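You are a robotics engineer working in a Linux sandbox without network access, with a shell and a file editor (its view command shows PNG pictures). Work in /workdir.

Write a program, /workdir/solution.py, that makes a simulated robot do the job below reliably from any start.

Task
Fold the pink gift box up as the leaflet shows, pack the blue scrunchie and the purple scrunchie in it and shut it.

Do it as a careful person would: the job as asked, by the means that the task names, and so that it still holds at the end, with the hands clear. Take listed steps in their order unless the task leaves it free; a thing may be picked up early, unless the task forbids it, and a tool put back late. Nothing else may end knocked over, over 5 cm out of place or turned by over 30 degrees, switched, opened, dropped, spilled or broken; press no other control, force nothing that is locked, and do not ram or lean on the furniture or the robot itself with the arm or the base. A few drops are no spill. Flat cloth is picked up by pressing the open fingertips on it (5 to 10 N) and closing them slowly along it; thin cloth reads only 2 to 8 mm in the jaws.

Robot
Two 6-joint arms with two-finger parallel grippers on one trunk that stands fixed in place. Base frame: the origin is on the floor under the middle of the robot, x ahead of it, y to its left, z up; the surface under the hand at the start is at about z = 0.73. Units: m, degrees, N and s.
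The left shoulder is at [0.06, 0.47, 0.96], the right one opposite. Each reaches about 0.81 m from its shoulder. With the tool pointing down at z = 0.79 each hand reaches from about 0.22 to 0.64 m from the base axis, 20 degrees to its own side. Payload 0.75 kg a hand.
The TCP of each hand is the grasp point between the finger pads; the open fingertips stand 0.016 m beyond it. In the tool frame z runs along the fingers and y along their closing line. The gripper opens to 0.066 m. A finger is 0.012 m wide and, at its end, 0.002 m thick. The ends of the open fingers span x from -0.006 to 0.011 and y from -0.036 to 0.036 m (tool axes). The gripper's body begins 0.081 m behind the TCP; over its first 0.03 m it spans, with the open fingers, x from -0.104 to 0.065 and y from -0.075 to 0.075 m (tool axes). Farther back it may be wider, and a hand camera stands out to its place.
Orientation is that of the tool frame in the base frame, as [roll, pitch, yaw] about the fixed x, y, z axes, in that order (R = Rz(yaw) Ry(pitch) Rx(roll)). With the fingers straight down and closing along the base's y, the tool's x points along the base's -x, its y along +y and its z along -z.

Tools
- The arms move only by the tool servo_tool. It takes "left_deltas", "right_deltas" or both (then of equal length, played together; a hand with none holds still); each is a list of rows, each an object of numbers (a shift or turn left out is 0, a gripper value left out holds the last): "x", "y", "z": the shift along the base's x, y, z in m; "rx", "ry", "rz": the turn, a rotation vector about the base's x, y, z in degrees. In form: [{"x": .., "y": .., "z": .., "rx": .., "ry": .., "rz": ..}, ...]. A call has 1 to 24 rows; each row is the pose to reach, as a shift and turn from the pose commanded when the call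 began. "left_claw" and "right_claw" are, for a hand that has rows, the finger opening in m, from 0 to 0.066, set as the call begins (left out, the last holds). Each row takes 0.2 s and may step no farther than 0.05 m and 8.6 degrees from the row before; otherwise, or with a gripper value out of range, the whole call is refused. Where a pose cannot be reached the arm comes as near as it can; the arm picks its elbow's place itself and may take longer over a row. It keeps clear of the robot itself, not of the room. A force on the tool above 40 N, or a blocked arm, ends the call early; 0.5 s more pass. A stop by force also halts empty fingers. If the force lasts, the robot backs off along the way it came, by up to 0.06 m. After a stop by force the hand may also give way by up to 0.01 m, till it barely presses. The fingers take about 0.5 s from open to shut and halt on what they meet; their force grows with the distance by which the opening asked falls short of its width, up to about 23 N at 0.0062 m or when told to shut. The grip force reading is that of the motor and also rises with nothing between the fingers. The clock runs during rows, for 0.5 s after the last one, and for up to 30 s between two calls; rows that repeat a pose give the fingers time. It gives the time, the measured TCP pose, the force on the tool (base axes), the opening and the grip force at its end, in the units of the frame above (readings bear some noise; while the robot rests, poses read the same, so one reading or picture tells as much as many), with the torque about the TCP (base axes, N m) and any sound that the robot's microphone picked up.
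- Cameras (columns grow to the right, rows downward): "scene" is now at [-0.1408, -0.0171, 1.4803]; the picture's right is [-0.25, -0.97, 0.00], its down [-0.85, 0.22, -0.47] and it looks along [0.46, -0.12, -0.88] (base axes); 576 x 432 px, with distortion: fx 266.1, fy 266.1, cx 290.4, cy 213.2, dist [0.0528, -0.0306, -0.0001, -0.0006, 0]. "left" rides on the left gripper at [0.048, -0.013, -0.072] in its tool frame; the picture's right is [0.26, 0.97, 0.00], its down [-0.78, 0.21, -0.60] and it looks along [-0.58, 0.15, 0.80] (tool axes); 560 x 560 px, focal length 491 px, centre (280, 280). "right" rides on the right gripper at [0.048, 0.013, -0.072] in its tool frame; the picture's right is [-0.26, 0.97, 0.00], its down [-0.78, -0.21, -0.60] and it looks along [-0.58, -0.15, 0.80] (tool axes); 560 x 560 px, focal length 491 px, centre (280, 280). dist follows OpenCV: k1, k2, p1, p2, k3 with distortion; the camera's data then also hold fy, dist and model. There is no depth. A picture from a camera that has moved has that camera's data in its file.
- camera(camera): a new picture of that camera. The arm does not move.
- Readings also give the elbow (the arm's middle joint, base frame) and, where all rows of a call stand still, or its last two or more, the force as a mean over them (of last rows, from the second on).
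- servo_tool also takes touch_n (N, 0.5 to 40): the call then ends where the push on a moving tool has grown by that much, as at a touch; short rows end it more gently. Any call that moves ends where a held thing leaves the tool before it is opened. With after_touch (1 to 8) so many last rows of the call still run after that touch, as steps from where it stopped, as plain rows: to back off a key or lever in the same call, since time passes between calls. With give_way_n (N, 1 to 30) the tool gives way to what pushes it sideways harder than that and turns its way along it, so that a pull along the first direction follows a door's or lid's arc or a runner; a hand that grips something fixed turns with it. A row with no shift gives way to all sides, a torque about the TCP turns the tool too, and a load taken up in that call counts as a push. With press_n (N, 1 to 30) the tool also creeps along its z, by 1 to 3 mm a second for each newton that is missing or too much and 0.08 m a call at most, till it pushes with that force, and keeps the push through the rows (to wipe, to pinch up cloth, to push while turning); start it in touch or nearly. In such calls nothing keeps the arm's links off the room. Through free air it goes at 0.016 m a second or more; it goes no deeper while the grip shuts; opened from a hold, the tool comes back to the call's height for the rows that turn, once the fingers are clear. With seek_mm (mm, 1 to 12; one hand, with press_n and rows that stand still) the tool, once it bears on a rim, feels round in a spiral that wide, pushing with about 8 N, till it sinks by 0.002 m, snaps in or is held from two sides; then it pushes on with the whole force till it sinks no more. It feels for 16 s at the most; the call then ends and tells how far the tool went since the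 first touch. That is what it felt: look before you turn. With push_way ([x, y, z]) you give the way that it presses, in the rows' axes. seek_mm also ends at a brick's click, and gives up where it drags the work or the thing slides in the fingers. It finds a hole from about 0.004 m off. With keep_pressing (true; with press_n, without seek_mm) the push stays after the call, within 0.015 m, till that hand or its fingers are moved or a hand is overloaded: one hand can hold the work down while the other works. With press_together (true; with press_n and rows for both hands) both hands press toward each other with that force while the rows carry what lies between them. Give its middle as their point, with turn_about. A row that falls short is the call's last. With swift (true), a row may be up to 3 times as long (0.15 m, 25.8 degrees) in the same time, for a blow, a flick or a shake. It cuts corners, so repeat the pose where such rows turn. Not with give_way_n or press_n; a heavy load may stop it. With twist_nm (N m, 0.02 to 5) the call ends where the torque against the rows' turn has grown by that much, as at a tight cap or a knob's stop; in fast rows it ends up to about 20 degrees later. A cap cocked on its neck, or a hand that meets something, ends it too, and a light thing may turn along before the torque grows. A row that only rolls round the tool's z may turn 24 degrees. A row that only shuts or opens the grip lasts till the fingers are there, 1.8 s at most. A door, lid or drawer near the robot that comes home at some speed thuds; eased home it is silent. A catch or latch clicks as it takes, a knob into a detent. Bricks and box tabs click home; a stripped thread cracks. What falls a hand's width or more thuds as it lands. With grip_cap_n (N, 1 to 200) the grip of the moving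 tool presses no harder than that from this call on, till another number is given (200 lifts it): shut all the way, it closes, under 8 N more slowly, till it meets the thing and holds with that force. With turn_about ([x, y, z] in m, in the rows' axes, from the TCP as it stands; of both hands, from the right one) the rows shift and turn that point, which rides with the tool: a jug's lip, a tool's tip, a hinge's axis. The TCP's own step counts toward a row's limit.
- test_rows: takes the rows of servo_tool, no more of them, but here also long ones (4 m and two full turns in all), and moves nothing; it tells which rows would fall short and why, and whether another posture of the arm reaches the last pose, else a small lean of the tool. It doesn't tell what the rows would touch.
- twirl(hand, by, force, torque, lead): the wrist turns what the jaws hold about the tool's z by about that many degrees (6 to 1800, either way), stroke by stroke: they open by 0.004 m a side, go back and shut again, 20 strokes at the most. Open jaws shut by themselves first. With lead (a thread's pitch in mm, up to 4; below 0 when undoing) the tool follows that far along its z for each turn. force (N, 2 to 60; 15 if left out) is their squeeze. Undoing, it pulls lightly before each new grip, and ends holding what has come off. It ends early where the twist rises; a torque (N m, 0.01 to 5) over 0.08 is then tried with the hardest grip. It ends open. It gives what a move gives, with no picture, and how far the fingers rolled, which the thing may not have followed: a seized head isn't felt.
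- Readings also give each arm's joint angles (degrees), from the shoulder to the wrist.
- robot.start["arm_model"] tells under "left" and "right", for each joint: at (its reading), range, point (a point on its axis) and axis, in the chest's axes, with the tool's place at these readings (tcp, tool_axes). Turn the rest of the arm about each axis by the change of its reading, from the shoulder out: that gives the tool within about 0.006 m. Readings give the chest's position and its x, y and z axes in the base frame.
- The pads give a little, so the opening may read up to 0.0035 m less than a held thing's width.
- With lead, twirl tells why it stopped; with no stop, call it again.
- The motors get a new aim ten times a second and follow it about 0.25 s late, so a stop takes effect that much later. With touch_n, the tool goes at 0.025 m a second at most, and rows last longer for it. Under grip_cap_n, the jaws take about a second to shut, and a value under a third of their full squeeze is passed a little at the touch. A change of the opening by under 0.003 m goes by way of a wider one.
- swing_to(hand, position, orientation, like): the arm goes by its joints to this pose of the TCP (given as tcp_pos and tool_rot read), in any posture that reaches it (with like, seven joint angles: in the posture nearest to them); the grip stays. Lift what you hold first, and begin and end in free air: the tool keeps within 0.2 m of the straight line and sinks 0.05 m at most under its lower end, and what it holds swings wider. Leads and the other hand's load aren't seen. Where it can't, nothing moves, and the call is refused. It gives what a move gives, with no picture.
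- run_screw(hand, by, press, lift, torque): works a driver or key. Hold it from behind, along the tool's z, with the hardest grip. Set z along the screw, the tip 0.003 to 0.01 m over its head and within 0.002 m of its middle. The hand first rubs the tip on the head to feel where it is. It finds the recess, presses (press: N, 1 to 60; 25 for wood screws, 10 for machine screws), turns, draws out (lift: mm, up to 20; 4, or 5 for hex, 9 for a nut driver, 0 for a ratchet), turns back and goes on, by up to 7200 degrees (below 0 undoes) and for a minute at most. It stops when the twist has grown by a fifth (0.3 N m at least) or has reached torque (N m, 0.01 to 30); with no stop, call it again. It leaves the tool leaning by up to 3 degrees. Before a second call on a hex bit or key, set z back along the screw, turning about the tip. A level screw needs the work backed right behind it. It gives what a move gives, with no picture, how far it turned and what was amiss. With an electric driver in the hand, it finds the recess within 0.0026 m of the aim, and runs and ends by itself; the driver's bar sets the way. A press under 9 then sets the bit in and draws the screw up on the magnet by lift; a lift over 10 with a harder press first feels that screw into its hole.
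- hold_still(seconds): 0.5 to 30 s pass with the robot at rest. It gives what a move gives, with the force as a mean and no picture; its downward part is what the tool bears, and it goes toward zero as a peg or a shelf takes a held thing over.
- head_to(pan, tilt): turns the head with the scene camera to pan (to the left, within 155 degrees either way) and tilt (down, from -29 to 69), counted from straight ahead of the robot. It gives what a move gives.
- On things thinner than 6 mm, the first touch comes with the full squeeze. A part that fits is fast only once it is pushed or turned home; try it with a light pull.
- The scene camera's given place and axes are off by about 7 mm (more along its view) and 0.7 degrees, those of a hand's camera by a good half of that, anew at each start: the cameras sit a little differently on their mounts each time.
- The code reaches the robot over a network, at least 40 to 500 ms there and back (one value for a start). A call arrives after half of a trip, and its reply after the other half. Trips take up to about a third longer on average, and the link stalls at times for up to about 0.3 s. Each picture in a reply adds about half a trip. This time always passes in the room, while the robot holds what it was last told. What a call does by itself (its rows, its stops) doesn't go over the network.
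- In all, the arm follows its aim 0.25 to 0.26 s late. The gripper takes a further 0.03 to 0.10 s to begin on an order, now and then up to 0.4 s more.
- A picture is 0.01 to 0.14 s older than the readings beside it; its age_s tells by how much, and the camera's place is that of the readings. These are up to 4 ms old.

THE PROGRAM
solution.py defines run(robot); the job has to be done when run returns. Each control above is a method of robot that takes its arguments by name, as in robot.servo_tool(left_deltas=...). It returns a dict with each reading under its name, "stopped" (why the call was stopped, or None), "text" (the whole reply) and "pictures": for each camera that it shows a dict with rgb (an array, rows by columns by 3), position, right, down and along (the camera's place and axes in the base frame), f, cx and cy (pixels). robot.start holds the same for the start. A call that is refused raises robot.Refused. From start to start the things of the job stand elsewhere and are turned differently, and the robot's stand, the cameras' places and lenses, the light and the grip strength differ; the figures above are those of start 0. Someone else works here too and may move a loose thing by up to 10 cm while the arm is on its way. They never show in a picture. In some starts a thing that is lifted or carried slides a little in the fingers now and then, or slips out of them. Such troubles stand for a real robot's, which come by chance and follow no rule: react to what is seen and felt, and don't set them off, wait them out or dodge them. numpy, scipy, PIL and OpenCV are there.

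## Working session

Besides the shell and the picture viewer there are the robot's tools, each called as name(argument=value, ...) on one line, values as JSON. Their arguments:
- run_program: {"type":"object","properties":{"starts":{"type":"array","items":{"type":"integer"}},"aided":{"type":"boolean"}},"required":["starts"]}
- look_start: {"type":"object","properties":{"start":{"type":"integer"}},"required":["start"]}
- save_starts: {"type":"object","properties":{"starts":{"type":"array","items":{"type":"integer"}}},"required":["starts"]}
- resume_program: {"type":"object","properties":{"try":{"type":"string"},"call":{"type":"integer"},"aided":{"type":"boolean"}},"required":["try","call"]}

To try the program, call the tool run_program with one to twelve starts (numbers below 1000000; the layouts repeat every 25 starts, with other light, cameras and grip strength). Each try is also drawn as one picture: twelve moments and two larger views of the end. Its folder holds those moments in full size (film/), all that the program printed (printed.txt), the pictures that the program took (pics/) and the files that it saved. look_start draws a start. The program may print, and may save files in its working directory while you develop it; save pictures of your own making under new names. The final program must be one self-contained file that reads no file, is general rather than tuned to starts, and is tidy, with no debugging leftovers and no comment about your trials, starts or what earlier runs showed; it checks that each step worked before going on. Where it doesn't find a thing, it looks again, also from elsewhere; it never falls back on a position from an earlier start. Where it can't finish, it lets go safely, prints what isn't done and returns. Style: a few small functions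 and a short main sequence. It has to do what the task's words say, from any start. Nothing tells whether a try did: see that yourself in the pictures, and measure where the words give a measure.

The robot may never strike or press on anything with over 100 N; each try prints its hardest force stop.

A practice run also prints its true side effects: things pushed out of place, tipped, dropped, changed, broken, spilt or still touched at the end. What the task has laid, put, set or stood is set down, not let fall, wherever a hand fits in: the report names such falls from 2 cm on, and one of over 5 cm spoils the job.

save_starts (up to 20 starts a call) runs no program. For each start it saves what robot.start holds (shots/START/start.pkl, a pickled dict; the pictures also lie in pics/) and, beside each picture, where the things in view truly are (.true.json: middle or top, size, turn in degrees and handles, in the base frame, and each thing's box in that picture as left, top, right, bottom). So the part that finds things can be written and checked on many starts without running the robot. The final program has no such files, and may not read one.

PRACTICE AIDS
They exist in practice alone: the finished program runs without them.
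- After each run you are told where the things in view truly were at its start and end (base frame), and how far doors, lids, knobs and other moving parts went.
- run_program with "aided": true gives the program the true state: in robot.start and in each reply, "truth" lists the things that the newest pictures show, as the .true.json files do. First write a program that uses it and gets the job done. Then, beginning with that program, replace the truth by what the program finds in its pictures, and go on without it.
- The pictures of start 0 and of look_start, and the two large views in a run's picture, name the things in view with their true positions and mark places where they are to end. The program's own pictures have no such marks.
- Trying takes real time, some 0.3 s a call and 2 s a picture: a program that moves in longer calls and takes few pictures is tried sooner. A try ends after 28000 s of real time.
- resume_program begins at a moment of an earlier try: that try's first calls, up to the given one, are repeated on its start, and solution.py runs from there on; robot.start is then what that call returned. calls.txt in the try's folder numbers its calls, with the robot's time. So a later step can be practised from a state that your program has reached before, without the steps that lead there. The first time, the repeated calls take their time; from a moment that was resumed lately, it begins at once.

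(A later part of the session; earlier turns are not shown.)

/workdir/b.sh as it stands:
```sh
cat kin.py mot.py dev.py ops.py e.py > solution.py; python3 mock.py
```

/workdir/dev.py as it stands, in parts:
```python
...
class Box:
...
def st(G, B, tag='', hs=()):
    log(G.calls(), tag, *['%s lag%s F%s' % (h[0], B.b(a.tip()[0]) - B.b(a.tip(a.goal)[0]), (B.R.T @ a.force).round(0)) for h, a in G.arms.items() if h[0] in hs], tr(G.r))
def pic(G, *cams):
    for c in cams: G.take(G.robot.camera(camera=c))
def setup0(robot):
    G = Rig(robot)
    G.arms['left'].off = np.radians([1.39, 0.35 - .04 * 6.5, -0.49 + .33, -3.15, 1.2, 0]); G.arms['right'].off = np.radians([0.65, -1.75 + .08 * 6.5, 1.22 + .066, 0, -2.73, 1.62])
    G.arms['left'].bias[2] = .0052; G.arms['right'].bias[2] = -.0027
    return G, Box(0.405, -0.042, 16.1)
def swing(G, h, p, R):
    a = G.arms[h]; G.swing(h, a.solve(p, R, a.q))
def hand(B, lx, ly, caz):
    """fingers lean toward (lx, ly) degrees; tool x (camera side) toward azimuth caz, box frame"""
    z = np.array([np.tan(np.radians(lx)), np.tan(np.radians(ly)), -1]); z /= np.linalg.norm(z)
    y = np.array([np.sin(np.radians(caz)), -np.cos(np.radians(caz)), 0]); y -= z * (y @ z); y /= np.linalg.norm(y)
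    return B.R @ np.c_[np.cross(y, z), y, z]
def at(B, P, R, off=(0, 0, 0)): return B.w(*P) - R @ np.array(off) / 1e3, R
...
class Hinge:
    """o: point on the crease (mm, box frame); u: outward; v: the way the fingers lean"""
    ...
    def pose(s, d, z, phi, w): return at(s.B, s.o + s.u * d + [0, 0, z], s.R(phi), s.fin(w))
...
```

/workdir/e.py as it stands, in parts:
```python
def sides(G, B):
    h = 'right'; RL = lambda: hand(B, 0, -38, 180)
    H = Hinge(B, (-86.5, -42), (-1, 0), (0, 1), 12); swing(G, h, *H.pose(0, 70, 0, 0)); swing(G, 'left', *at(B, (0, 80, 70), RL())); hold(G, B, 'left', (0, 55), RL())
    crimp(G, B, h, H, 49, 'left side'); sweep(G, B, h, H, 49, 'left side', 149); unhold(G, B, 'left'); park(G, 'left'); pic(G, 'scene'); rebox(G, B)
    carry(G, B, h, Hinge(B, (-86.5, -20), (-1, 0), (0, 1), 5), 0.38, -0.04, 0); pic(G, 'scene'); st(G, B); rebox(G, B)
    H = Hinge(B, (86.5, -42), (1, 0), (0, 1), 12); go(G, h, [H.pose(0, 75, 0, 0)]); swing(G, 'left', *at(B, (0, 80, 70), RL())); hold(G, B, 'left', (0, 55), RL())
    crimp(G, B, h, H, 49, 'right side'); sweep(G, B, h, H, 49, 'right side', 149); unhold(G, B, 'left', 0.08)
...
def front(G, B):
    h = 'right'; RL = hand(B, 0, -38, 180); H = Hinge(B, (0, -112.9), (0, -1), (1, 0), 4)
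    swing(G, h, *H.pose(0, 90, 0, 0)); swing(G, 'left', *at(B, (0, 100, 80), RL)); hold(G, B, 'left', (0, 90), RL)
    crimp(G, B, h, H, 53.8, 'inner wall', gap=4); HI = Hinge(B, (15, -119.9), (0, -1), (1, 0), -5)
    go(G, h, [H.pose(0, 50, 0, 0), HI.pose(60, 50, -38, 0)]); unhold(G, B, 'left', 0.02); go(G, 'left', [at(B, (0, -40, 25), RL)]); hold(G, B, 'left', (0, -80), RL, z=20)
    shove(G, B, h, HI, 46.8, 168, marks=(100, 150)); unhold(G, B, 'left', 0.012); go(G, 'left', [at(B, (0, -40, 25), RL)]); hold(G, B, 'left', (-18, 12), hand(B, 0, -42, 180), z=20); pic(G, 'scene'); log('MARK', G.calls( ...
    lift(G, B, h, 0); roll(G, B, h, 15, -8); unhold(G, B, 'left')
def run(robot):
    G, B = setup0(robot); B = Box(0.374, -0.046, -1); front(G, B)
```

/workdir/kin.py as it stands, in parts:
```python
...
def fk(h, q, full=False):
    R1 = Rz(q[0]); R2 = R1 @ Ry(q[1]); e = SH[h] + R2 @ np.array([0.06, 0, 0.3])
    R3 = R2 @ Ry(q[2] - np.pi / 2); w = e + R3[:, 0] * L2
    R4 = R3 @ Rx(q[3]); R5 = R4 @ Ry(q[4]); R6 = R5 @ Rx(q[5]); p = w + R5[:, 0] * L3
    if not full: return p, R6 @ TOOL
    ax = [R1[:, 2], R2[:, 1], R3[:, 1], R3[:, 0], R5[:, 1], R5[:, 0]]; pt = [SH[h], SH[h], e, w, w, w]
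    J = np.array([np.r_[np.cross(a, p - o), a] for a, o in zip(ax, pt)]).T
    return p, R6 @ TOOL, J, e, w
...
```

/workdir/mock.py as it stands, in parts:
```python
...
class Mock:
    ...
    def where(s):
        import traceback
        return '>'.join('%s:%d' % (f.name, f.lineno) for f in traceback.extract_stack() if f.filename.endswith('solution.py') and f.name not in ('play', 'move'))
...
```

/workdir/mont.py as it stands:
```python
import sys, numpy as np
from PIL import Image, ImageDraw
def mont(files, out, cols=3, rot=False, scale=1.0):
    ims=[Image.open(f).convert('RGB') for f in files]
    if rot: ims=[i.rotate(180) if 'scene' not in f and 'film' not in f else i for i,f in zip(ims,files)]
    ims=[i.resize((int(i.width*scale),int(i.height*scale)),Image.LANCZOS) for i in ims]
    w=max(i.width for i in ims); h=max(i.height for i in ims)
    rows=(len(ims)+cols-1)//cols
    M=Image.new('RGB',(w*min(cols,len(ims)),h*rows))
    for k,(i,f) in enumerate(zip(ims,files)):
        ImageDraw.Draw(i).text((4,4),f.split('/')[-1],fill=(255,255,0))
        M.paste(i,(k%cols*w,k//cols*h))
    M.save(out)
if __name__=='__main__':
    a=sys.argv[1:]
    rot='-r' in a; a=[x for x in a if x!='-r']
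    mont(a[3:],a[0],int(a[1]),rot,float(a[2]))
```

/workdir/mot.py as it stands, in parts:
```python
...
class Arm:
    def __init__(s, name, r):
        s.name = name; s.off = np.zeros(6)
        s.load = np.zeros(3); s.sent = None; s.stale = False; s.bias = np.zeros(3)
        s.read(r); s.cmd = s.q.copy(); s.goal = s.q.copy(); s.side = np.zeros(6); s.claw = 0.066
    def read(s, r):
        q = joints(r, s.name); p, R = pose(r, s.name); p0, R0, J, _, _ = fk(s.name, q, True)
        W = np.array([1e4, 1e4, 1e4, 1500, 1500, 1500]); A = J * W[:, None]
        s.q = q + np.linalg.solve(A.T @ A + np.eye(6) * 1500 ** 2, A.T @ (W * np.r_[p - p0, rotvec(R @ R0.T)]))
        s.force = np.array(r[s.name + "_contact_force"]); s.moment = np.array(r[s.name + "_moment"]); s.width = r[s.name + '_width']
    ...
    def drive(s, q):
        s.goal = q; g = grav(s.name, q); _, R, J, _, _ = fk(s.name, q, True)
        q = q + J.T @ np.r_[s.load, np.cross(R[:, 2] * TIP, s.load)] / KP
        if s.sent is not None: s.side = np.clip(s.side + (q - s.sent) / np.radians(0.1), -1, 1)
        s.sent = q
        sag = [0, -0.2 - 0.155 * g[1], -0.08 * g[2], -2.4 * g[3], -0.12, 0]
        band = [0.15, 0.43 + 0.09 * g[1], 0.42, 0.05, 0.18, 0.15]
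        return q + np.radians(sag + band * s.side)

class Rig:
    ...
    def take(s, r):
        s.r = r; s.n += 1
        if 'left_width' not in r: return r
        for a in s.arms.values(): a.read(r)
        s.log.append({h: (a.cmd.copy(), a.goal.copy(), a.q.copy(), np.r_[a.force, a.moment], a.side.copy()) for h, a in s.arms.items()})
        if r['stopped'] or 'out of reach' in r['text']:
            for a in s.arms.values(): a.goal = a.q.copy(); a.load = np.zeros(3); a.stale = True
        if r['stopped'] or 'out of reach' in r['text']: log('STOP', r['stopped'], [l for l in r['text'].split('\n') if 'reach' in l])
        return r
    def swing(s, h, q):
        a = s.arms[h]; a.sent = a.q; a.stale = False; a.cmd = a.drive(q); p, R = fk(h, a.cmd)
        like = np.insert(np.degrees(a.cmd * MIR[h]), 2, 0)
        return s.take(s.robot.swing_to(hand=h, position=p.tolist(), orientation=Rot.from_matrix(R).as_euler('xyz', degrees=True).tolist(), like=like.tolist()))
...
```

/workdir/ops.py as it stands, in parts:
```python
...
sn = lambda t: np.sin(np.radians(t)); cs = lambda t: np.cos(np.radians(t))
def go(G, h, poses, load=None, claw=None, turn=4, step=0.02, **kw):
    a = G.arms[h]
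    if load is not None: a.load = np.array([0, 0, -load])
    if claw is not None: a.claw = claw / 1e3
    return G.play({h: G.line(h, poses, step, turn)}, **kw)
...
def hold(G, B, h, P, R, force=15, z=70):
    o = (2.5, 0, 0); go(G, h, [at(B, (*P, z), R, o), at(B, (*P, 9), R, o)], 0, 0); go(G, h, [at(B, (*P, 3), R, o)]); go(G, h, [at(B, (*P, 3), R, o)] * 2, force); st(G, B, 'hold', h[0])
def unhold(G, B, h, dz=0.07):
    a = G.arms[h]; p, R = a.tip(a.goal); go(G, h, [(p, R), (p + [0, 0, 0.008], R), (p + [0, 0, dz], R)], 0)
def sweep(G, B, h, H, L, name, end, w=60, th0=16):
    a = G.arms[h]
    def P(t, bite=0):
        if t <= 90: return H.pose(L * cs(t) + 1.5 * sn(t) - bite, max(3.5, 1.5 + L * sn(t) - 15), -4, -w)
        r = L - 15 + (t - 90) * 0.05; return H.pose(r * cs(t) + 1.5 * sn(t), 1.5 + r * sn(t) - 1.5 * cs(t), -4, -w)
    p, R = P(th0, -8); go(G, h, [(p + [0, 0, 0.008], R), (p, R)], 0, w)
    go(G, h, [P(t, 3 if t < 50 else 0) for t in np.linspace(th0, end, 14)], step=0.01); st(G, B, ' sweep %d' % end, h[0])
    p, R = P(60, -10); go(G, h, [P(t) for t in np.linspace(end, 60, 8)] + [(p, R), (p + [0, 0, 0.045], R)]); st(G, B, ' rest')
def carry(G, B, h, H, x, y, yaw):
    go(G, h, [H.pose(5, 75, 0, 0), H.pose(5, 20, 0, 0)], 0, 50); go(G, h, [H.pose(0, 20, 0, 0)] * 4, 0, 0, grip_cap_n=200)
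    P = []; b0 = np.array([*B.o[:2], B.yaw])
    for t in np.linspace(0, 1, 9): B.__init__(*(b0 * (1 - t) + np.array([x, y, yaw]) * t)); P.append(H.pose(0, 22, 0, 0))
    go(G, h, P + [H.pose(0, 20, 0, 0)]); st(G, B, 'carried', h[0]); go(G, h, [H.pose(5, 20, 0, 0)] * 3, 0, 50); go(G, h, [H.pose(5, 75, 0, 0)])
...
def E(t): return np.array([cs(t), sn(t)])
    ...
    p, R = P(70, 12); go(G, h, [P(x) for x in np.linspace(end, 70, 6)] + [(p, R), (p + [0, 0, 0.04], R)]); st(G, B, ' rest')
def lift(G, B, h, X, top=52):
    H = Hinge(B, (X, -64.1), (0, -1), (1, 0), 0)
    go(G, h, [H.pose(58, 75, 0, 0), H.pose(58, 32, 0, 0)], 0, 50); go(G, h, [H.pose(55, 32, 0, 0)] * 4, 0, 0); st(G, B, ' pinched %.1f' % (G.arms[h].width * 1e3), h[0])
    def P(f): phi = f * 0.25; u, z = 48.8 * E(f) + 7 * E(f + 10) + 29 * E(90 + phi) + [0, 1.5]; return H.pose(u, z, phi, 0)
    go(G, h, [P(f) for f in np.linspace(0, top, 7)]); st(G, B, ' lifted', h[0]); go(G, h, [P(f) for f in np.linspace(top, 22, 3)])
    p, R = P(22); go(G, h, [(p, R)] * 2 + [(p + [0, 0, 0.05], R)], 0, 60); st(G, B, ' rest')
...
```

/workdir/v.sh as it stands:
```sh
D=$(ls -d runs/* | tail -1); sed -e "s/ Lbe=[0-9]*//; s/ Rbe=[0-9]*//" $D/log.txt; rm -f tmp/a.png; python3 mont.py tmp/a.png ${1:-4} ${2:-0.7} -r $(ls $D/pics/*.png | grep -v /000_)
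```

resume_program(try="runs/027_start0", call=94, aided=true)

```text
start 0: the program ran to its end; ended at 244 s after 65 calls; force stops 0; side effects: order box roll is still touched; order box inner is still touched; picture: runs/029_start0/film.png
truly, at the start (base frame, m): pink gift box middle [0.405, -0.042, 0.731], turned 16.0 degrees; blue scrunchie middle [0.563, 0.213, 0.739], turned -127.0 degrees; pink gift box inside top [0.404, -0.041, 0.733], turned 16.0 degrees; purple scrunchie middle [0.506, -0.358, 0.739], turned -65.0 degrees; pink gift box lid middle [0.357, 0.123, 0.731], turned to -0.0 degrees (shut 90.0, open 0.0); pink gift box lid flap middle [0.336, 0.199, 0.731], turned to 0.0 degrees (shut 90.0, open 0.0); pink gift box left lid wing middle [0.26, 0.098, 0.731], turned to 0.0 degrees (shut 90.0, open 0.0); pink gift box back wall middle [0.38, 0.043, 0.731], turned to -0.0 degrees (shut 90.0, open 0.0); pink gift box inner wall middle [0.445, -0.181, 0.731], turned to -0.0 degrees (shut 90.0, open 0.0); pink gift box right lid wing middle [0.453, 0.154, 0.731], turned to 0.0 degrees (shut 90.0, open 0.0); pink gift box wall top middle [0.437, -0.154, 0.731], turned to -0.0 degrees (shut 90.0, open 0.0); pink gift box left back ear middle [0.274, 0.012, 0.731], turned to 0.0 degrees (shut 90.0, open 0.0); pink gift box left front ear middle [0.323, -0.159, 0.731], turned to -0.0 degrees (shut 90.0, open 0.0); pink gift box front wall middle [0.429, -0.128, 0.731], turned to -0.0 degrees (shut 90.0, open 0.0); pink gift box right back ear middle [0.487, 0.073, 0.731], turned to 0.0 degrees (shut 90.0, open 0.0); pink gift box left side middle [0.298, -0.073, 0.731], turned to -0.0 degrees (shut 90.0, open 0.0)
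truly, at the end (base frame, m): pink gift box middle [0.375, -0.045, 0.764], turned -2.0 degrees; pink gift box inside top [0.375, -0.043, 0.765], turned -2.0 degrees; purple scrunchie middle [0.506, -0.358, 0.739], turned -65.0 degrees; pink gift box inner wall middle [0.372, -0.104, 0.842], turned to 89.7 degrees (shut 90.0, open 0.0); pink gift box wall top middle [0.371, -0.126, 0.831], turned to 3.4 degrees (shut 90.0, open 0.0); pink gift box front wall middle [0.372, -0.116, 0.805], turned to 52.6 degrees (shut 90.0, open 0.0); pink gift box right front ear middle [0.445, -0.101, 0.817], turned to 81.4 degrees (shut 90.0, open 0.0); pink gift box left back ear middle [0.308, 0.034, 0.774], turned to 67.9 degrees (shut 90.0, open 0.0); pink gift box left front ear middle [0.305, -0.095, 0.812], turned to 83.6 degrees (shut 90.0, open 0.0); pink gift box left side middle [0.281, -0.035, 0.785], turned to 70.5 degrees (shut 90.0, open 0.0); pink gift box back wall middle [0.379, 0.041, 0.743], turned to 7.2 degrees (shut 90.0, open 0.0); pink gift box right side middle [0.474, -0.043, 0.787], turned to 61.2 degrees (shut 90.0, open 0.0); pink gift box lid middle [0.382, 0.124, 0.737], turned to 5.9 degrees (shut 90.0, open 0.0); pink gift box left lid wing middle [0.282, 0.13, 0.735], turned to 0.7 degrees (shut 90.0, open 0.0); pink gift box right lid wing middle [0.482, 0.123, 0.738], turned to 0.2 degrees (shut 90.0, open 0.0); pink gift box lid flap middle [0.385, 0.202, 0.733], turned to 0.7 degrees (shut 90.0, open 0.0)
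truly, parts that move: pink gift box lid turns from 90 (shut) to 0 (open) degrees: -0 at the start, -0 to 5.9 on the way, 5.9 at the end; pink gift box lid flap turns from 90 (shut) to 0 (open) degrees: 0 at the start, 0 to 0.7 on the way, 0.7 at the end; pink gift box left lid wing turns from 90 (shut) to 0 (open) degrees: 0 at the start, 0 to 0.7 on the way, 0.7 at the end; pink gift box back wall turns from 90 (shut) to 0 (open) degrees: -0 at the start, -0.4 to 7.5 on the way, 7.2 at the end; pink gift box inner wall turns from 90 (shut) to 0 (open) degrees: -0 at the start, -0 to 153 on the way, 89.7 at the end; pink gift box right lid wing turns from 90 (shut) to 0 (open) degrees: 0 at the start, 0 to 0.2 on the way, 0.2 at the end; pink gift box wall top turns from 90 (shut) to 0 (open) degrees: -0 at the start, -1.3 to 16.3 on the way, 3.4 at the end; pink gift box left back ear turns from 90 (shut) to 0 (open) degrees: 0 at the start, 0 to 68.2 on the way, 67.9 at the end
```

```bash
cd /workdir; sh v.sh 3 0.7 | tail -n +8
```

```text
20 crimped box [0.374, -0.046, 0.731] -1.0 t0 Ls=70 Rs=61 Lfe=82 Rfe=72 T=3 I=11
26 hold l lag[-0.1  0.4 -1.1] F[ 3. -2. 16.] box [0.375, -0.046, 0.732] -1.0 t0 Ls=70 Rs=61 Lfe=82 Rfe=72 T=3 I=11
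28  shove 100 r lag[ 2.8 -4.9 -0.5] F[-7. -8.  6.] box [0.374, -0.046, 0.732] -1.0 t0 Ls=70 Rs=61 Lfe=82 Rfe=72 T=16 I=67
29  shove 150 r lag[ 2.9 -0.1  2.2] F[-6. -5.  8.] box [0.374, -0.046, 0.732] -1.0 t0 Ls=70 Rs=61 Lfe=82 Rfe=74 T=13 I=133
30  shove 168 r lag[2.9 0.7 4. ] F[-7. -8. 11.] box [0.374, -0.046, 0.732] -1.0 t0 Ls=70 Rs=61 Lfe=82 Rfe=74 T=12 I=153
31  rest box [0.374, -0.046, 0.732] -1.0 t0 Ls=70 Rs=61 Lfe=82 Rfe=74 T=5 I=79
36 hold l lag[ 2.2 -1.6 -0.4] F[ 5. -8. 14.] box [0.374, -0.046, 0.731] -1.0 t0 Ls=70 Rs=61 Lfe=82 Rfe=74 T=5 I=79
MARK 37
39  pinched 2.0 r lag[-2.2 -0.4 -0.9] F[-4. -3.  4.] box [0.374, -0.045, 0.731] 0.0 t0 Ls=70 Rs=61 Lfe=82 Rfe=74 T=5 I=85
40  lifted r lag[-1.9 -3.8 -4.2] F[-10. -12.  -2.] box [0.374, -0.045, 0.731] 0.0 t0 Ls=70 Rs=61 Lfe=82 Rfe=74 F=46 T=4 I=53
42  rest box [0.374, -0.045, 0.731] 0.0 t0 Ls=70 Rs=61 Lfe=82 Rfe=74 F=20 T=4 I=68
44  raise 50 r lag[ 1.5 -2.6 -2.1] F[-2. -3. -8.] box [0.374, -0.045, 0.731] 0.0 t0 Ls=70 Rs=61 Lfe=82 Rfe=74 F=43 T=4 I=68
45  raise 70 r lag[ 2.1 -4.  -1.7] F[ -7. -10.   3.] box [0.374, -0.045, 0.731] 0.0 t0 Ls=70 Rs=61 Lfe=82 Rfe=74 F=57 T=4 I=68
46  raise 90 r lag[ 3.2 -5.2 -2.2] F[ -8. -12.   4.] box [0.374, -0.045, 0.731] 0.0 t0 Ls=70 Rs=61 Lfe=82 Rfe=86 F=72 T=4 I=68
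48  down 56 w57.1 g2 False r lag[ 3.  -3.1 -0.1] F[ 3. -1.  4.] box [0.374, -0.045, 0.731] 0.0 t0 Ls=70 Rs=62 Lfe=84 Rfe=88 F=73 T=3 I=74
49  down 47 w50.0 g10 False r lag[ 3.7 -7.9 -1.4] F[-1. -9.  8.] box [0.374, -0.044, 0.731] 0.0 t0 Ls=70 Rs=64 Lfe=84 Rfe=86 F=59 I=95
50  down 42 w48.2 g23 False r lag[ 4.1 -5.2  4.4] F[ -8. -16.  17.] box [0.374, -0.044, 0.731] 0.0 t0 Ls=70 Rs=66 Lfe=91 Rfe=96 F=62 I=99
51  down 37 w48.3 g23 False r lag[4.  0.9 8. ] F[-11. -13.  12.] box [0.374, -0.044, 0.731] 0.0 t0 Ls=71 Rs=67 Lfe=102 Rfe=108 F=70 I=99
53  down 31 w48.2 g23 False r lag[ 4.4  6.3 10.8] F[-6. -5. 10.] box [0.374, -0.044, 0.731] 0.0 t0 Ls=73 Rs=70 Lfe=112 Rfe=118 F=76 I=99
54  down 25 w44.4 g22 False r lag[4.1 4.3 9.9] F[-7. -8. 11.] box [0.374, -0.044, 0.731] 0.0 t0 Ls=72 Rs=69 Lfe=104 Rfe=111 F=71 I=100
55  down 18 w43.4 g20 False r lag[ 4.5  7.3 10.7] F[-5. -4.  9.] box [0.374, -0.044, 0.731] 0.0 t0 Ls=73 Rs=70 Lfe=108 Rfe=115 F=73 I=100
57  down 12 w42.7 g23 False r lag[4.5 8.2 9.2] F[-5. -5.  8.] box [0.374, -0.044, 0.731] 0.0 t0 Ls=74 Rs=71 Lfe=110 Rfe=117 F=74 T=4 I=96
58  down 0 w42.5 g22 False r lag[4.5 9.  9. ] F[12. 12.  2.] box [0.374, -0.044, 0.731] 0.0 t0 Ls=74 Rs=71 Lfe=110 Rfe=118 F=74 T=4 I=96
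60  push False r lag[ 4.5  7.9 11.1] F[ 4.  3. 22.] box [0.374, -0.044, 0.731] 0.0 t0 Ls=74 Rs=71 Lfe=109 Rfe=117 F=73 T=4 I=96
61  let go box [0.373, -0.044, 0.732] -1.0 t0 Ls=74 Rs=71 Lfe=109 Rfe=117 F=73 T=4 I=96
64  box [0.37, -0.049, 0.74] -3.0 t7 Ls=70 Rs=64 Lfe=84 Rfe=91 F=59 T=5 I=92 B=8
```

View /workdir/tmp/a.png

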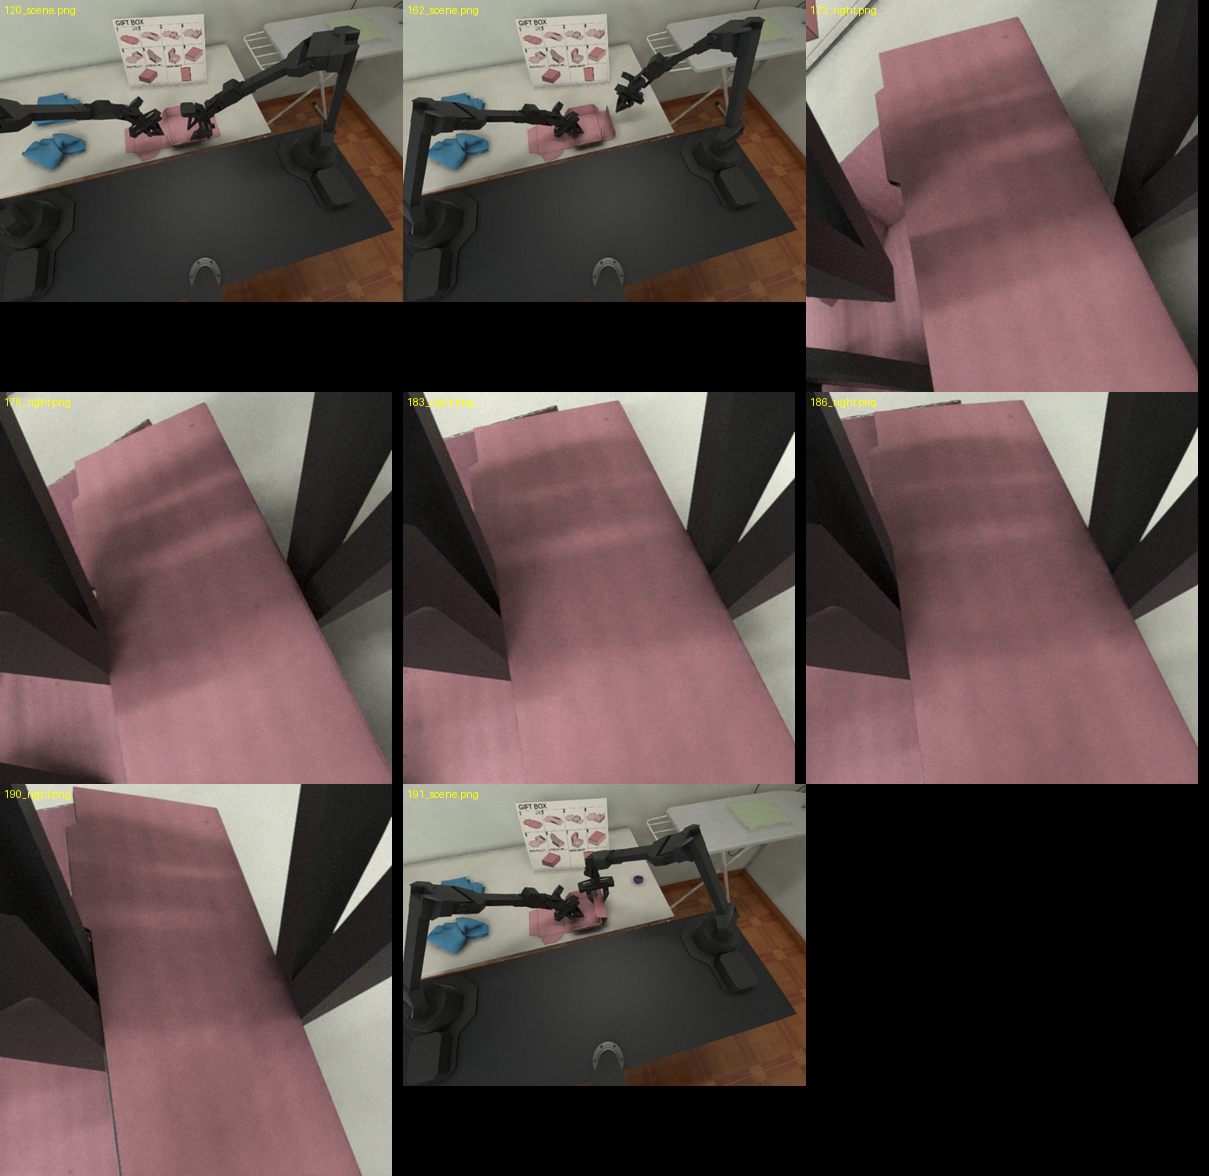

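```bash
cd /workdir; python3 - <<'EOF'
s=open('/workdir/mot.py').read()
s=s.replace("s.load = np.zeros(3); s.sent = None;","s.load = np.zeros(3); s.trim = np.zeros(6); s.sent = None;")
s=s.replace("q = q + J.T @ np.r_[s.load","q = q + s.trim + J.T @ np.r_[s.load")
s=s.replace("a.load = np.zeros(3); a.stale = True","a.load = np.zeros(3); a.trim = np.zeros(6); a.stale = True")
s=s.replace("a = s.arms[h]; a.sent = a.q;","a = s.arms[h]; a.trim = np.zeros(6); a.sent = a.q;")
open('/workdir/mot.py','w').write(s)
s=open('/workdir/ops.py').read()
s=s.replace("step=0.02, **kw):\n    a = G.arms[h]\n","""step=0.02, fix=0, **kw):
    a = G.arms[h]; a.trim = a.trim + 0.9 * (a.goal - a.q) if fix else np.zeros(6)
    if fix: a.trim *= min(1, fix / 1e3 / (1e-9 + np.linalg.norm(fk(h, a.goal + a.trim)[0] - fk(h, a.goal)[0])))
""")
s=s[:s.index('def lift')]+'''def lift(G, B, h, X, top=46):
    H = Hinge(B, (X, -64.1), (0, -1), (1, 0), -5)
    go(G, h, [H.pose(55, 75, 0, 0), H.pose(55, 32, 0, 0)], 0, 50); go(G, h, [H.pose(53, 32, 0, 0)] * 4, 0, 0); st(G, B, ' pinched %.1f' % (G.arms[h].width * 1e3), h[0])
    def P(f): phi = f * 0.55; u, z = 48.8 * E(f) + 7 * E(f + 5) + 29 * E(93 + phi) + [0, 1.5]; return H.pose(u, z, phi, 0)
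    go(G, h, [P(f) for f in np.linspace(0, top, 7)]); st(G, B, ' lifted', h[0]); go(G, h, [P(f) for f in np.linspace(top, 22, 3)])
    p, R = P(22); go(G, h, [(p, R)] * 2 + [(p + [0, 0, 0.05], R)], 0, 60); st(G, B, ' rest')
def roll(G, B, h, X, lean, du=-2):
    H = Hinge(B, (X, -64.1 - du), (0, -1), (1, 0), lean); a = G.arms[h]; w = 66
    def P(f):
        r = np.interp(f, [20, 50, 90], [48, 42, 39]); u, z = r * E(f) + 1.5 * E(f - 90) + [0, 1.5]
        return H.pose(u, z - np.interp(f, [20, 50], [9, 0]), np.interp(f, [20, 50], [-40, -45]), -w)
    go(G, h, [H.pose(68, 60, -30, -w), H.pose(64, 8, -40, -w)], 0, w)
    for fs in ((20, 30, 40, 50), (60, 70), (80, 90), (90,)): go(G, h, [P(f) for f in fs], step=0.01, fix=10 * (fs[0] > 20)); st(G, B, ' raise %d' % fs[-1], h[0])
    pic(G, h)
    for z, phi, w in ((40, -45, 54), (38, -45, 47), (30, -35, 42), (27, -27, 37), (25, -20, 31), (24, -14, 26), (23, -8, 21), (22, -4, 16), (22, 0, 12), (22, 0, 0)):
        go(G, h, [H.pose(1.5, z, phi, -max(w, 10))] * 2, 0, w, fix=10); st(G, B, ' down %d w%.1f g%.0f %s' % (w, a.width * 1e3, G.r[h + '_grip_force'], 'click' in G.r['text']), h[0])
        if w in (37, 21): pic(G, h)
    pic(G, h); go(G, h, [H.pose(1.5, 20, 0, -10)] * 3, 12); st(G, B, ' push %s' % ('click' in G.r['text']), h[0])
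    go(G, h, [H.pose(1.5, 22, 0, -10)] * 2, 0, 30); st(G, B, ' let go'); go(G, h, [H.pose(20, 22, 0, -60), H.pose(20, 90, 0, -60)], 0, 66); pic(G, h, 'scene'); st(G, B)
'''
open('/workdir/ops.py','w').write(s)
s=open('/workdir/e.py').read()
s=s.replace("lift(G, B, h, 0)","lift(G, B, h, 22)")
open('/workdir/e.py','w').write(s)
EOF
sh b.sh; grep -n camera runs/029_start0/calls.txt
```

```text
MOCK run:310>front:308>unhold:233 {'c': '11 mm R rail - L rail'}
mock ok 70 calls
26:26 40.5 s camera
32:32 48.9 s camera
66:66 108.0 s camera
75:75 123.6 s camera
85:85 139.5 s camera
94:94 154.7 s camera
131:131 208.2 s camera
141:141 226.2 s camera
146:146 231.3 s camera
150:150 235.5 s camera
153:153 238.0 s camera
157:157 242.0 s camera
158:158 242.2 s camera
```

```bash
cd /workdir; cat >> dev.py <<'EOF'
def rehold(G, B, h, P, R, force=15):
    a = G.arms[h]; a.claw = 0; swing(G, h, *at(B, (*P, 6), R, (2.5, 0, 0))); hold(G, B, h, P, R, force, 9)
EOF
python3 - <<'EOF'
s=open('/workdir/e.py').read()
s=s[:s.index('def run')]+'''def run(robot):
    G, B = setup0(robot); B = Box(0.374, -0.046, -1); G.arms['right'].stale = True; rehold(G, B, 'left', (-18, 12), hand(B, 0, -42, 180))
    lift(G, B, 'right', 22); roll(G, B, 'right', 15, -8); unhold(G, B, 'left')
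'''
open('/workdir/e.py','w').write(s)
EOF
sh b.sh
```

```text
MOCK run:313>unhold:235 {'c': '11 mm R rail - L rail'}
mock ok 29 calls
```

resume_program(try="runs/029_start0", call=131, aided=true)

```text
start 0: the program ran to its end; ended at 255 s after 39 calls; force stops 3, the hardest at 40 N; side effects: none; picture: runs/030_start0/film.png
truly, at the start (base frame, m): pink gift box middle [0.405, -0.042, 0.731], turned 16.0 degrees; blue scrunchie middle [0.563, 0.213, 0.739], turned -127.0 degrees; pink gift box inside top [0.404, -0.041, 0.733], turned 16.0 degrees; purple scrunchie middle [0.506, -0.358, 0.739], turned -65.0 degrees; pink gift box lid middle [0.357, 0.123, 0.731], turned to -0.0 degrees (shut 90.0, open 0.0); pink gift box lid flap middle [0.336, 0.199, 0.731], turned to 0.0 degrees (shut 90.0, open 0.0); pink gift box left lid wing middle [0.26, 0.098, 0.731], turned to 0.0 degrees (shut 90.0, open 0.0); pink gift box back wall middle [0.38, 0.043, 0.731], turned to -0.0 degrees (shut 90.0, open 0.0); pink gift box inner wall middle [0.445, -0.181, 0.731], turned to -0.0 degrees (shut 90.0, open 0.0); pink gift box right lid wing middle [0.453, 0.154, 0.731], turned to 0.0 degrees (shut 90.0, open 0.0); pink gift box wall top middle [0.437, -0.154, 0.731], turned to -0.0 degrees (shut 90.0, open 0.0); pink gift box left back ear middle [0.274, 0.012, 0.731], turned to 0.0 degrees (shut 90.0, open 0.0); pink gift box left front ear middle [0.323, -0.159, 0.731], turned to -0.0 degrees (shut 90.0, open 0.0); pink gift box front wall middle [0.429, -0.128, 0.731], turned to -0.0 degrees (shut 90.0, open 0.0); pink gift box right back ear middle [0.487, 0.073, 0.731], turned to 0.0 degrees (shut 90.0, open 0.0); pink gift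 box left side middle [0.298, -0.073, 0.731], turned to -0.0 degrees (shut 90.0, open 0.0)
truly, at the end (base frame, m): pink gift box middle [0.376, -0.027, 0.732], turned 1.0 degrees; pink gift box inside top [0.376, -0.026, 0.733], turned 1.0 degrees; purple scrunchie middle [0.506, -0.358, 0.739], turned -65.0 degrees; pink gift box inner wall middle [0.377, -0.103, 0.794], turned to 77.9 degrees (shut 90.0, open 0.0); pink gift box wall top middle [0.377, -0.12, 0.775], turned to 4.9 degrees (shut 90.0, open 0.0); pink gift box front wall middle [0.377, -0.105, 0.752], turned to 56.5 degrees (shut 90.0, open 0.0); pink gift box right front ear middle [0.45, -0.093, 0.767], turned to 79.1 degrees (shut 90.0, open 0.0); pink gift box left back ear middle [0.304, 0.043, 0.763], turned to 67.6 degrees (shut 90.0, open 0.0); pink gift box left side middle [0.281, -0.029, 0.755], turned to 70.5 degrees (shut 90.0, open 0.0); pink gift box left front ear middle [0.309, -0.092, 0.764], turned to 83.4 degrees (shut 90.0, open 0.0); pink gift box back wall middle [0.375, 0.061, 0.732], turned to -0.0 degrees (shut 90.0, open 0.0); pink gift box right side middle [0.474, -0.026, 0.753], turned to 61.1 degrees (shut 90.0, open 0.0); pink gift box lid middle [0.373, 0.145, 0.731], turned to 0.0 degrees (shut 90.0, open 0.0); pink gift box left lid wing middle [0.273, 0.146, 0.732], turned to 0.2 degrees (shut 90.0, open 0.0); pink gift box right lid wing middle [0.473, 0.149, 0.732], turned to 0.2 degrees (shut 90.0, open 0.0); pink gift box lid flap middle [0.372, 0.224, 0.732], turned to 0.0 degrees (shut 90.0, open 0.0)
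truly, parts that move: pink gift box lid turns from 90 (shut) to 0 (open) degrees: -0 at the start, -0.2 to 0.1 on the way, 0 at the end; pink gift box lid flap turns from 90 (shut) to 0 (open) degrees: 0 at the start, 0 to 0 on the way, 0 at the end; pink gift box left lid wing turns from 90 (shut) to 0 (open) degrees: 0 at the start, 0 to 0.2 on the way, 0.2 at the end; pink gift box back wall turns from 90 (shut) to 0 (open) degrees: -0 at the start, -0.4 to 0.1 on the way, -0 at the end; pink gift box inner wall turns from 90 (shut) to 0 (open) degrees: -0 at the start, -0 to 153 on the way, 77.9 at the end; pink gift box right lid wing turns from 90 (shut) to 0 (open) degrees: 0 at the start, 0 to 0.2 on the way, 0.2 at the end; pink gift box wall top turns from 90 (shut) to 0 (open) degrees: -0 at the start, -0 to 16.3 on the way, 4.9 at the end; pink gift box left back ear turns from 90 (shut) to 0 (open) degrees: 0 at the start, 0 to 68.2 on the way, 67.6 at the end
```

```bash
cd /workdir; sh v.sh 3 0.7
```

```text
4 hold l lag[-0.   0.3 -0.2] F[ 2. -3. 15.] box [0.373, -0.044, 0.731] -1.0 t0 Ls=70 Rs=61 Lfe=82 Rfe=74 T=5 I=79
7  pinched 2.0 r lag[-1.1 -0.3 -1.5] F[-11. -10.   3.] box [0.373, -0.044, 0.731] -1.0 t0 Ls=70 Rs=61 Lfe=82 Rfe=74 T=6 I=84
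8  lifted r lag[ 0.3 -2.8 -3.6] F[-11. -15.  -2.] box [0.373, -0.044, 0.731] -1.0 t0 Ls=70 Rs=61 Lfe=82 Rfe=74 F=40 T=5 I=71
10  rest box [0.373, -0.044, 0.731] -1.0 t0 Ls=70 Rs=61 Lfe=82 Rfe=74 F=16 T=5 I=74
12  raise 50 r lag[-0.2 -3.7 -3.2] F[-1. -4. -7.] box [0.373, -0.044, 0.731] -1.0 t0 Ls=70 Rs=61 Lfe=82 Rfe=74 F=42 T=5 I=74
13  raise 70 r lag[ 1.2 -0.1  0.6] F[-4. -6. -4.] box [0.373, -0.044, 0.731] -1.0 t0 Ls=70 Rs=60 Lfe=82 Rfe=83 F=66 T=4 I=74
14  raise 90 r lag[ 1.  -0.   2.9] F[ -8. -10.   4.] box [0.373, -0.044, 0.731] -1.0 t0 Ls=70 Rs=61 Lfe=95 Rfe=103 F=86 T=3 I=68
15  raise 90 r lag[1.7 1.  0.8] F[-7. -9.  3.] box [0.373, -0.044, 0.731] -1.0 t0 Ls=70 Rs=61 Lfe=96 Rfe=104 F=87 T=3 I=67
17  down 54 w54.2 g1 False r lag[-1.5  0.4 -0.6] F[ 3. -1.  2.] box [0.373, -0.044, 0.731] -1.0 t0 Ls=70 Rs=60 Lfe=93 Rfe=101 F=86 T=2 I=65
18  down 47 w47.9 g2 False r lag[-1.3  2.1  2.2] F[ 1. -0.  5.] box [0.373, -0.044, 0.731] -1.0 t0 Ls=70 Rs=61 Lfe=96 Rfe=104 F=88 T=2 I=64
19  down 42 w43.4 g4 False r lag[-0.8  6.6  8.8] F[-7. -6. 15.] box [0.373, -0.044, 0.731] -1.0 t0 Ls=74 Rs=65 Lfe=111 Rfe=122 F=96 T=8 I=64
STOP stopped in row 3 (right hand): the force on the tool passed its limit at 40 N (the readings are from after the stop); the commanded pose is now the measured one []
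20  down 37 w40.7 g3 False r lag[0. 0. 0.] F[-0. -1.  2.] box [0.373, -0.043, 0.731] 0.0 t0 Ls=73 Rs=66 Lfe=112 Rfe=121 F=96 T=4 I=70
23  down 31 w32.6 g3 False r lag[ 2.4 11.5 23.8] F[-11.  -6.  19.] box [0.373, -0.041, 0.731] 0.0 t0 Ls=73 Rs=68 Lfe=119 Rfe=126 F=98 T=8 I=67
24  down 26 w30.5 g11 False r lag[ 3.  14.8 27.7] F[-11.  -8.  34.] box [0.374, -0.041, 0.731] 0.0 t0 Ls=74 Rs=70 Lfe=122 Rfe=129 F=98 T=10 I=67
STOP stopped in row 1 (right hand): the force on the tool passed its limit at 40 N (the readings are from after the stop); the commanded pose is now the measured one []
25  down 21 w44.5 g0 False r lag[0. 0. 0.] F[-4. -5.  1.] box [0.374, -0.038, 0.731] 0.0 t0 Ls=73 Rs=69 Lfe=120 Rfe=126 F=96 T=7 I=71
28  down 16 w17.3 g2 False r lag[ 5.4 19.8 34.6] F[-13.  -8.  28.] box [0.375, -0.036, 0.731] 1.0 t0 Ls=72 Rs=71 Lfe=128 Rfe=130 F=99 T=6 I=71
29  down 12 w15.1 g7 False r lag[ 5.5 22.4 35.6] F[-11.  -4.  31.] box [0.375, -0.036, 0.731] 1.0 t0 Ls=72 Rs=71 Lfe=128 Rfe=130 F=99 T=6 I=71
30  down 0 w0.0 g18 False r lag[ 6.5 19.7 35.6] F[ 9. 16. 31.] box [0.375, -0.034, 0.732] 1.0 t0 Ls=72 Rs=71 Lfe=129 Rfe=130 F=98 T=8 I=70
STOP stopped in row 3 (right hand): the force on the tool passed its limit at 40 N (the readings are from after the stop); the commanded pose is now the measured one []
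32  push False r lag[0. 0. 0.] F[3. 4. 2.] box [0.375, -0.034, 0.731] 1.0 t0 Ls=71 Rs=68 Lfe=114 Rfe=118 F=90 T=7 I=76
34  let go box [0.375, -0.032, 0.731] 1.0 t0 Ls=72 Rs=70 Lfe=118 Rfe=123 F=94 T=5 I=76
37  box [0.376, -0.028, 0.731] 1.0 t0 Ls=70 Rs=61 Lfe=84 Rfe=79 F=57 T=5 I=78
```

```bash
cd /workdir; grep -E "(Ls|Rs)=1[3-9][0-9]" -A1 runs/*/log.txt runs/*/printed.txt | cut -c1-220 | head -50; ls start0 start0/pics pics | head -30
```

```text
runs/021_start0/log.txt:64  sweep 140 r lag[-5.5  0.5  0.2] F[-13.  -8.   8.] box [0.366, -0.071, 0.731] 6.0 t0 Ls=136 Lfe=-2 Lbe=-2 Rbe=1
runs/021_start0/log.txt:65  sweep 160 r lag[-8.1  1.1  6.6] F[-18. -12.  22.] box [0.366, -0.07, 0.731] 6.0 t0 Ls=145 Lfe=-19 Lbe=-19 Rbe=1
runs/021_start0/log.txt-STOP stopped in row 1 (right hand): the force on the tool passed its limit at 40 N (the readings are from after the stop); the commanded pose is now the measured one []
runs/021_start0/log.txt:66  end 175 l lag[0. 0. 0.] F[-2.  3.  5.] r lag[0. 0. 0.] F[-1. -1.  4.] box [0.367, -0.07, 0.731] 6.0 t0 Ls=150 Lfe=-44 Lbe=-44 Rbe=1
runs/021_start0/log.txt-69  rest box [0.369, -0.069, 0.731] 7.0 t0 Ls=82 Lfe=-19 Lbe=-19 Rbe=1
--
runs/024_start0/log.txt:24  sweep 146 r lag[-3.   2.5  2.7] F[-15.  -6.   7.] box [0.405, -0.042, 0.731] 16.0 t0 Ls=136 Lfe=-2 Lbe=-2
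runs/024_start0/log.txt-25  rest box [0.406, -0.042, 0.731] 16.0 t0 Ls=70 Lfe=-1 Lbe=-1
--
runs/025_start0/log.txt:24  sweep 149 r lag[-3.8  2.8  3.4] F[-16.  -6.   9.] box [0.406, -0.043, 0.731] 16.0 t0 Ls=137 Lfe=-3 Lbe=-3
runs/025_start0/log.txt-25  rest box [0.406, -0.043, 0.731] 16.0 t0 Ls=70 Lfe=-1 Lbe=-1
--
runs/027_start0/log.txt:22  sweep 149 r lag[-3.5  3.4  3. ] F[-17.  -8.  10.] box [0.406, -0.043, 0.731] 16.0 t0 Ls=137 Lfe=-4 Lbe=-4
runs/027_start0/log.txt-23  rest box [0.406, -0.043, 0.731] 16.0 t0 Ls=70
pics:

start0:
pics

start0/pics:
000_left.json
000_left.png
000_right.json
000_right.png
000_scene.json
000_scene.png
```

```bash
cd /workdir; cp e.py e_030.py; python3 - <<'EOF'
s=open('/workdir/ops.py').read()
i=s.index('def sweep'); j=s.index('def carry')
s=s[:i]+'''def sweep(G, B, h, H, L, name, end, w=60, th0=16, r1=43, lean=-22):
    a = G.arms[h]
    def P(t, bite=0):
        if t <= 90: return H.pose(L * cs(t) + 1.5 * sn(t) - bite, max(3.5, 1.5 + L * sn(t) - np.interp(t, [40, 90], [15, 11])), -4, -w)
        r = np.interp(t, [90, 125], [L - 11, r1]); return H.pose(r * cs(t) + 1.5 * sn(t), 1.5 + r * sn(t) - 1.5 * cs(t), np.interp(t, [90, 130], [-4, lean]), -w)
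    p, R = P(th0, -8); go(G, h, [(p + [0, 0, 0.008], R), (p, R)], 0, w)
    go(G, h, [P(t, 3 if t < 50 else 0) for t in np.linspace(th0, 135, 14)], step=0.01); st(G, B, ' sweep', h[0])
    for t, f in ((138, 6), (142, 12), (146, 17), (152, 20), (160, 20), (168, 18), (176, 14)):
        a.load = B.R @ (-H.u * sn(t) + np.array([0, 0, cs(t)])) * f; ok = go(G, h, [P(t)] * 2); u, _, z = H.where(G, h, -w)
        st(G, B, ' press %d at %.0f r%.0f' % (t, np.degrees(np.arctan2(z - 1.5, u)), np.hypot(u, z - 1.5)), h[0])
        if not ok: break
    p, R = P(70, -12); go(G, h, [P(t) for t in np.linspace(t, 70, 9)] + [(p, R), (p + [0, 0, 0.045], R)], 0); st(G, B, ' rest')
'''+s[j:]
open('/workdir/ops.py','w').write(s)
s=open('/workdir/e.py').read()
s=s[:s.index('def run')]+'''def run(robot):
    G, B = setup0(robot); sides(G, B); pic(G, 'scene')
'''
open('/workdir/e.py','w').write(s)
EOF
sh b.sh
```

```text
MOCK run:316>sides:297>hold:233 {'left': 'joints [-50.  43.  96. -71.  15.   4.]'}
MOCK run:316>sides:298>unhold:235 {'left': 'joints [-50.  36.  98. -59.  17.  -9.]'}
mock ok 88 calls
```

run_program(starts=[0], aided=true)

```text
start 0: the program ran to its end; ended at 108 s after 73 calls; force stops 1, the hardest at 40 N; side effects: none; picture: runs/031_start0/film.png
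truly, at the start (base frame, m): pink gift box middle [0.405, -0.042, 0.731], turned 16.0 degrees; blue scrunchie middle [0.563, 0.213, 0.739], turned -127.0 degrees; pink gift box inside top [0.404, -0.041, 0.733], turned 16.0 degrees; purple scrunchie middle [0.506, -0.358, 0.739], turned -65.0 degrees; pink gift box lid middle [0.357, 0.123, 0.731], turned to -0.0 degrees (shut 90.0, open 0.0); pink gift box lid flap middle [0.336, 0.199, 0.731], turned to 0.0 degrees (shut 90.0, open 0.0); pink gift box left lid wing middle [0.26, 0.098, 0.731], turned to 0.0 degrees (shut 90.0, open 0.0); pink gift box back wall middle [0.38, 0.043, 0.731], turned to -0.0 degrees (shut 90.0, open 0.0); pink gift box inner wall middle [0.445, -0.181, 0.731], turned to -0.0 degrees (shut 90.0, open 0.0); pink gift box right lid wing middle [0.453, 0.154, 0.731], turned to 0.0 degrees (shut 90.0, open 0.0); pink gift box wall top middle [0.437, -0.154, 0.731], turned to -0.0 degrees (shut 90.0, open 0.0); pink gift box left back ear middle [0.274, 0.012, 0.731], turned to 0.0 degrees (shut 90.0, open 0.0); pink gift box left front ear middle [0.323, -0.159, 0.731], turned to -0.0 degrees (shut 90.0, open 0.0); pink gift box front wall middle [0.429, -0.128, 0.731], turned to -0.0 degrees (shut 90.0, open 0.0); pink gift box right back ear middle [0.487, 0.073, 0.731], turned to 0.0 degrees (shut 90.0, open 0.0); pink gift box left side middle [0.298, -0.073, 0.731], turned to -0.0 degrees (shut 90.0, open 0.0)
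truly, at the end (base frame, m): pink gift box middle [0.37, -0.041, 0.732], turned -3.0 degrees; blue scrunchie middle [0.563, 0.213, 0.739], turned -127.0 degrees; pink gift box inside top [0.37, -0.039, 0.733], turned -3.0 degrees; purple scrunchie middle [0.506, -0.358, 0.739], turned -65.0 degrees; pink gift box right side middle [0.456, -0.046, 0.756], turned to 91.4 degrees (shut 90.0, open 0.0); pink gift box right front ear middle [0.47, -0.13, 0.756], turned to -41.1 degrees (shut 90.0, open 0.0); pink gift box back wall middle [0.375, 0.047, 0.732], turned to 0.1 degrees (shut 90.0, open 0.0); pink gift box right back ear middle [0.479, 0.034, 0.756], turned to -41.2 degrees (shut 90.0, open 0.0); pink gift box left back ear middle [0.27, 0.046, 0.756], turned to -40.5 degrees (shut 90.0, open 0.0); pink gift box left side middle [0.283, -0.036, 0.756], turned to 89.5 degrees (shut 90.0, open 0.0); pink gift box lid middle [0.38, 0.131, 0.732], turned to -0.1 degrees (shut 90.0, open 0.0); pink gift box front wall middle [0.365, -0.13, 0.732], turned to 0.0 degrees (shut 90.0, open 0.0); pink gift box wall top middle [0.363, -0.158, 0.732], turned to -0.0 degrees (shut 90.0, open 0.0); pink gift box right lid wing middle [0.48, 0.128, 0.732], turned to 0.0 degrees (shut 90.0, open 0.0); pink gift box inner wall middle [0.362, -0.185, 0.732], turned to -0.0 degrees (shut 90.0, open 0.0); pink gift box left lid wing middle [0.28, 0.14, 0.732], turned to 0.0 degrees (shut 90.0, open 0.0)
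truly, parts that move: pink gift box lid turns from 90 (shut) to 0 (open) degrees: -0 at the start, -0.2 to -0 on the way, -0.1 at the end; pink gift box lid flap turns from 90 (shut) to 0 (open) degrees: 0 at the start, 0 to 0 on the way, -0 at the end; pink gift box left lid wing turns from 90 (shut) to 0 (open) degrees: 0 at the start, 0 to 0 on the way, 0 at the end; pink gift box back wall turns from 90 (shut) to 0 (open) degrees: -0 at the start, -0.1 to 0.4 on the way, 0.1 at the end; pink gift box inner wall turns from 90 (shut) to 0 (open) degrees: -0 at the start, -0 to -0 on the way, -0 at the end; pink gift box right lid wing turns from 90 (shut) to 0 (open) degrees: 0 at the start, 0 to 0 on the way, 0 at the end; pink gift box wall top turns from 90 (shut) to 0 (open) degrees: -0 at the start, -0 to -0 on the way, -0 at the end; pink gift box left back ear turns from 90 (shut) to 0 (open) degrees: 0 at the start, -78.8 to 0.1 on the way, -40.5 at the end
```

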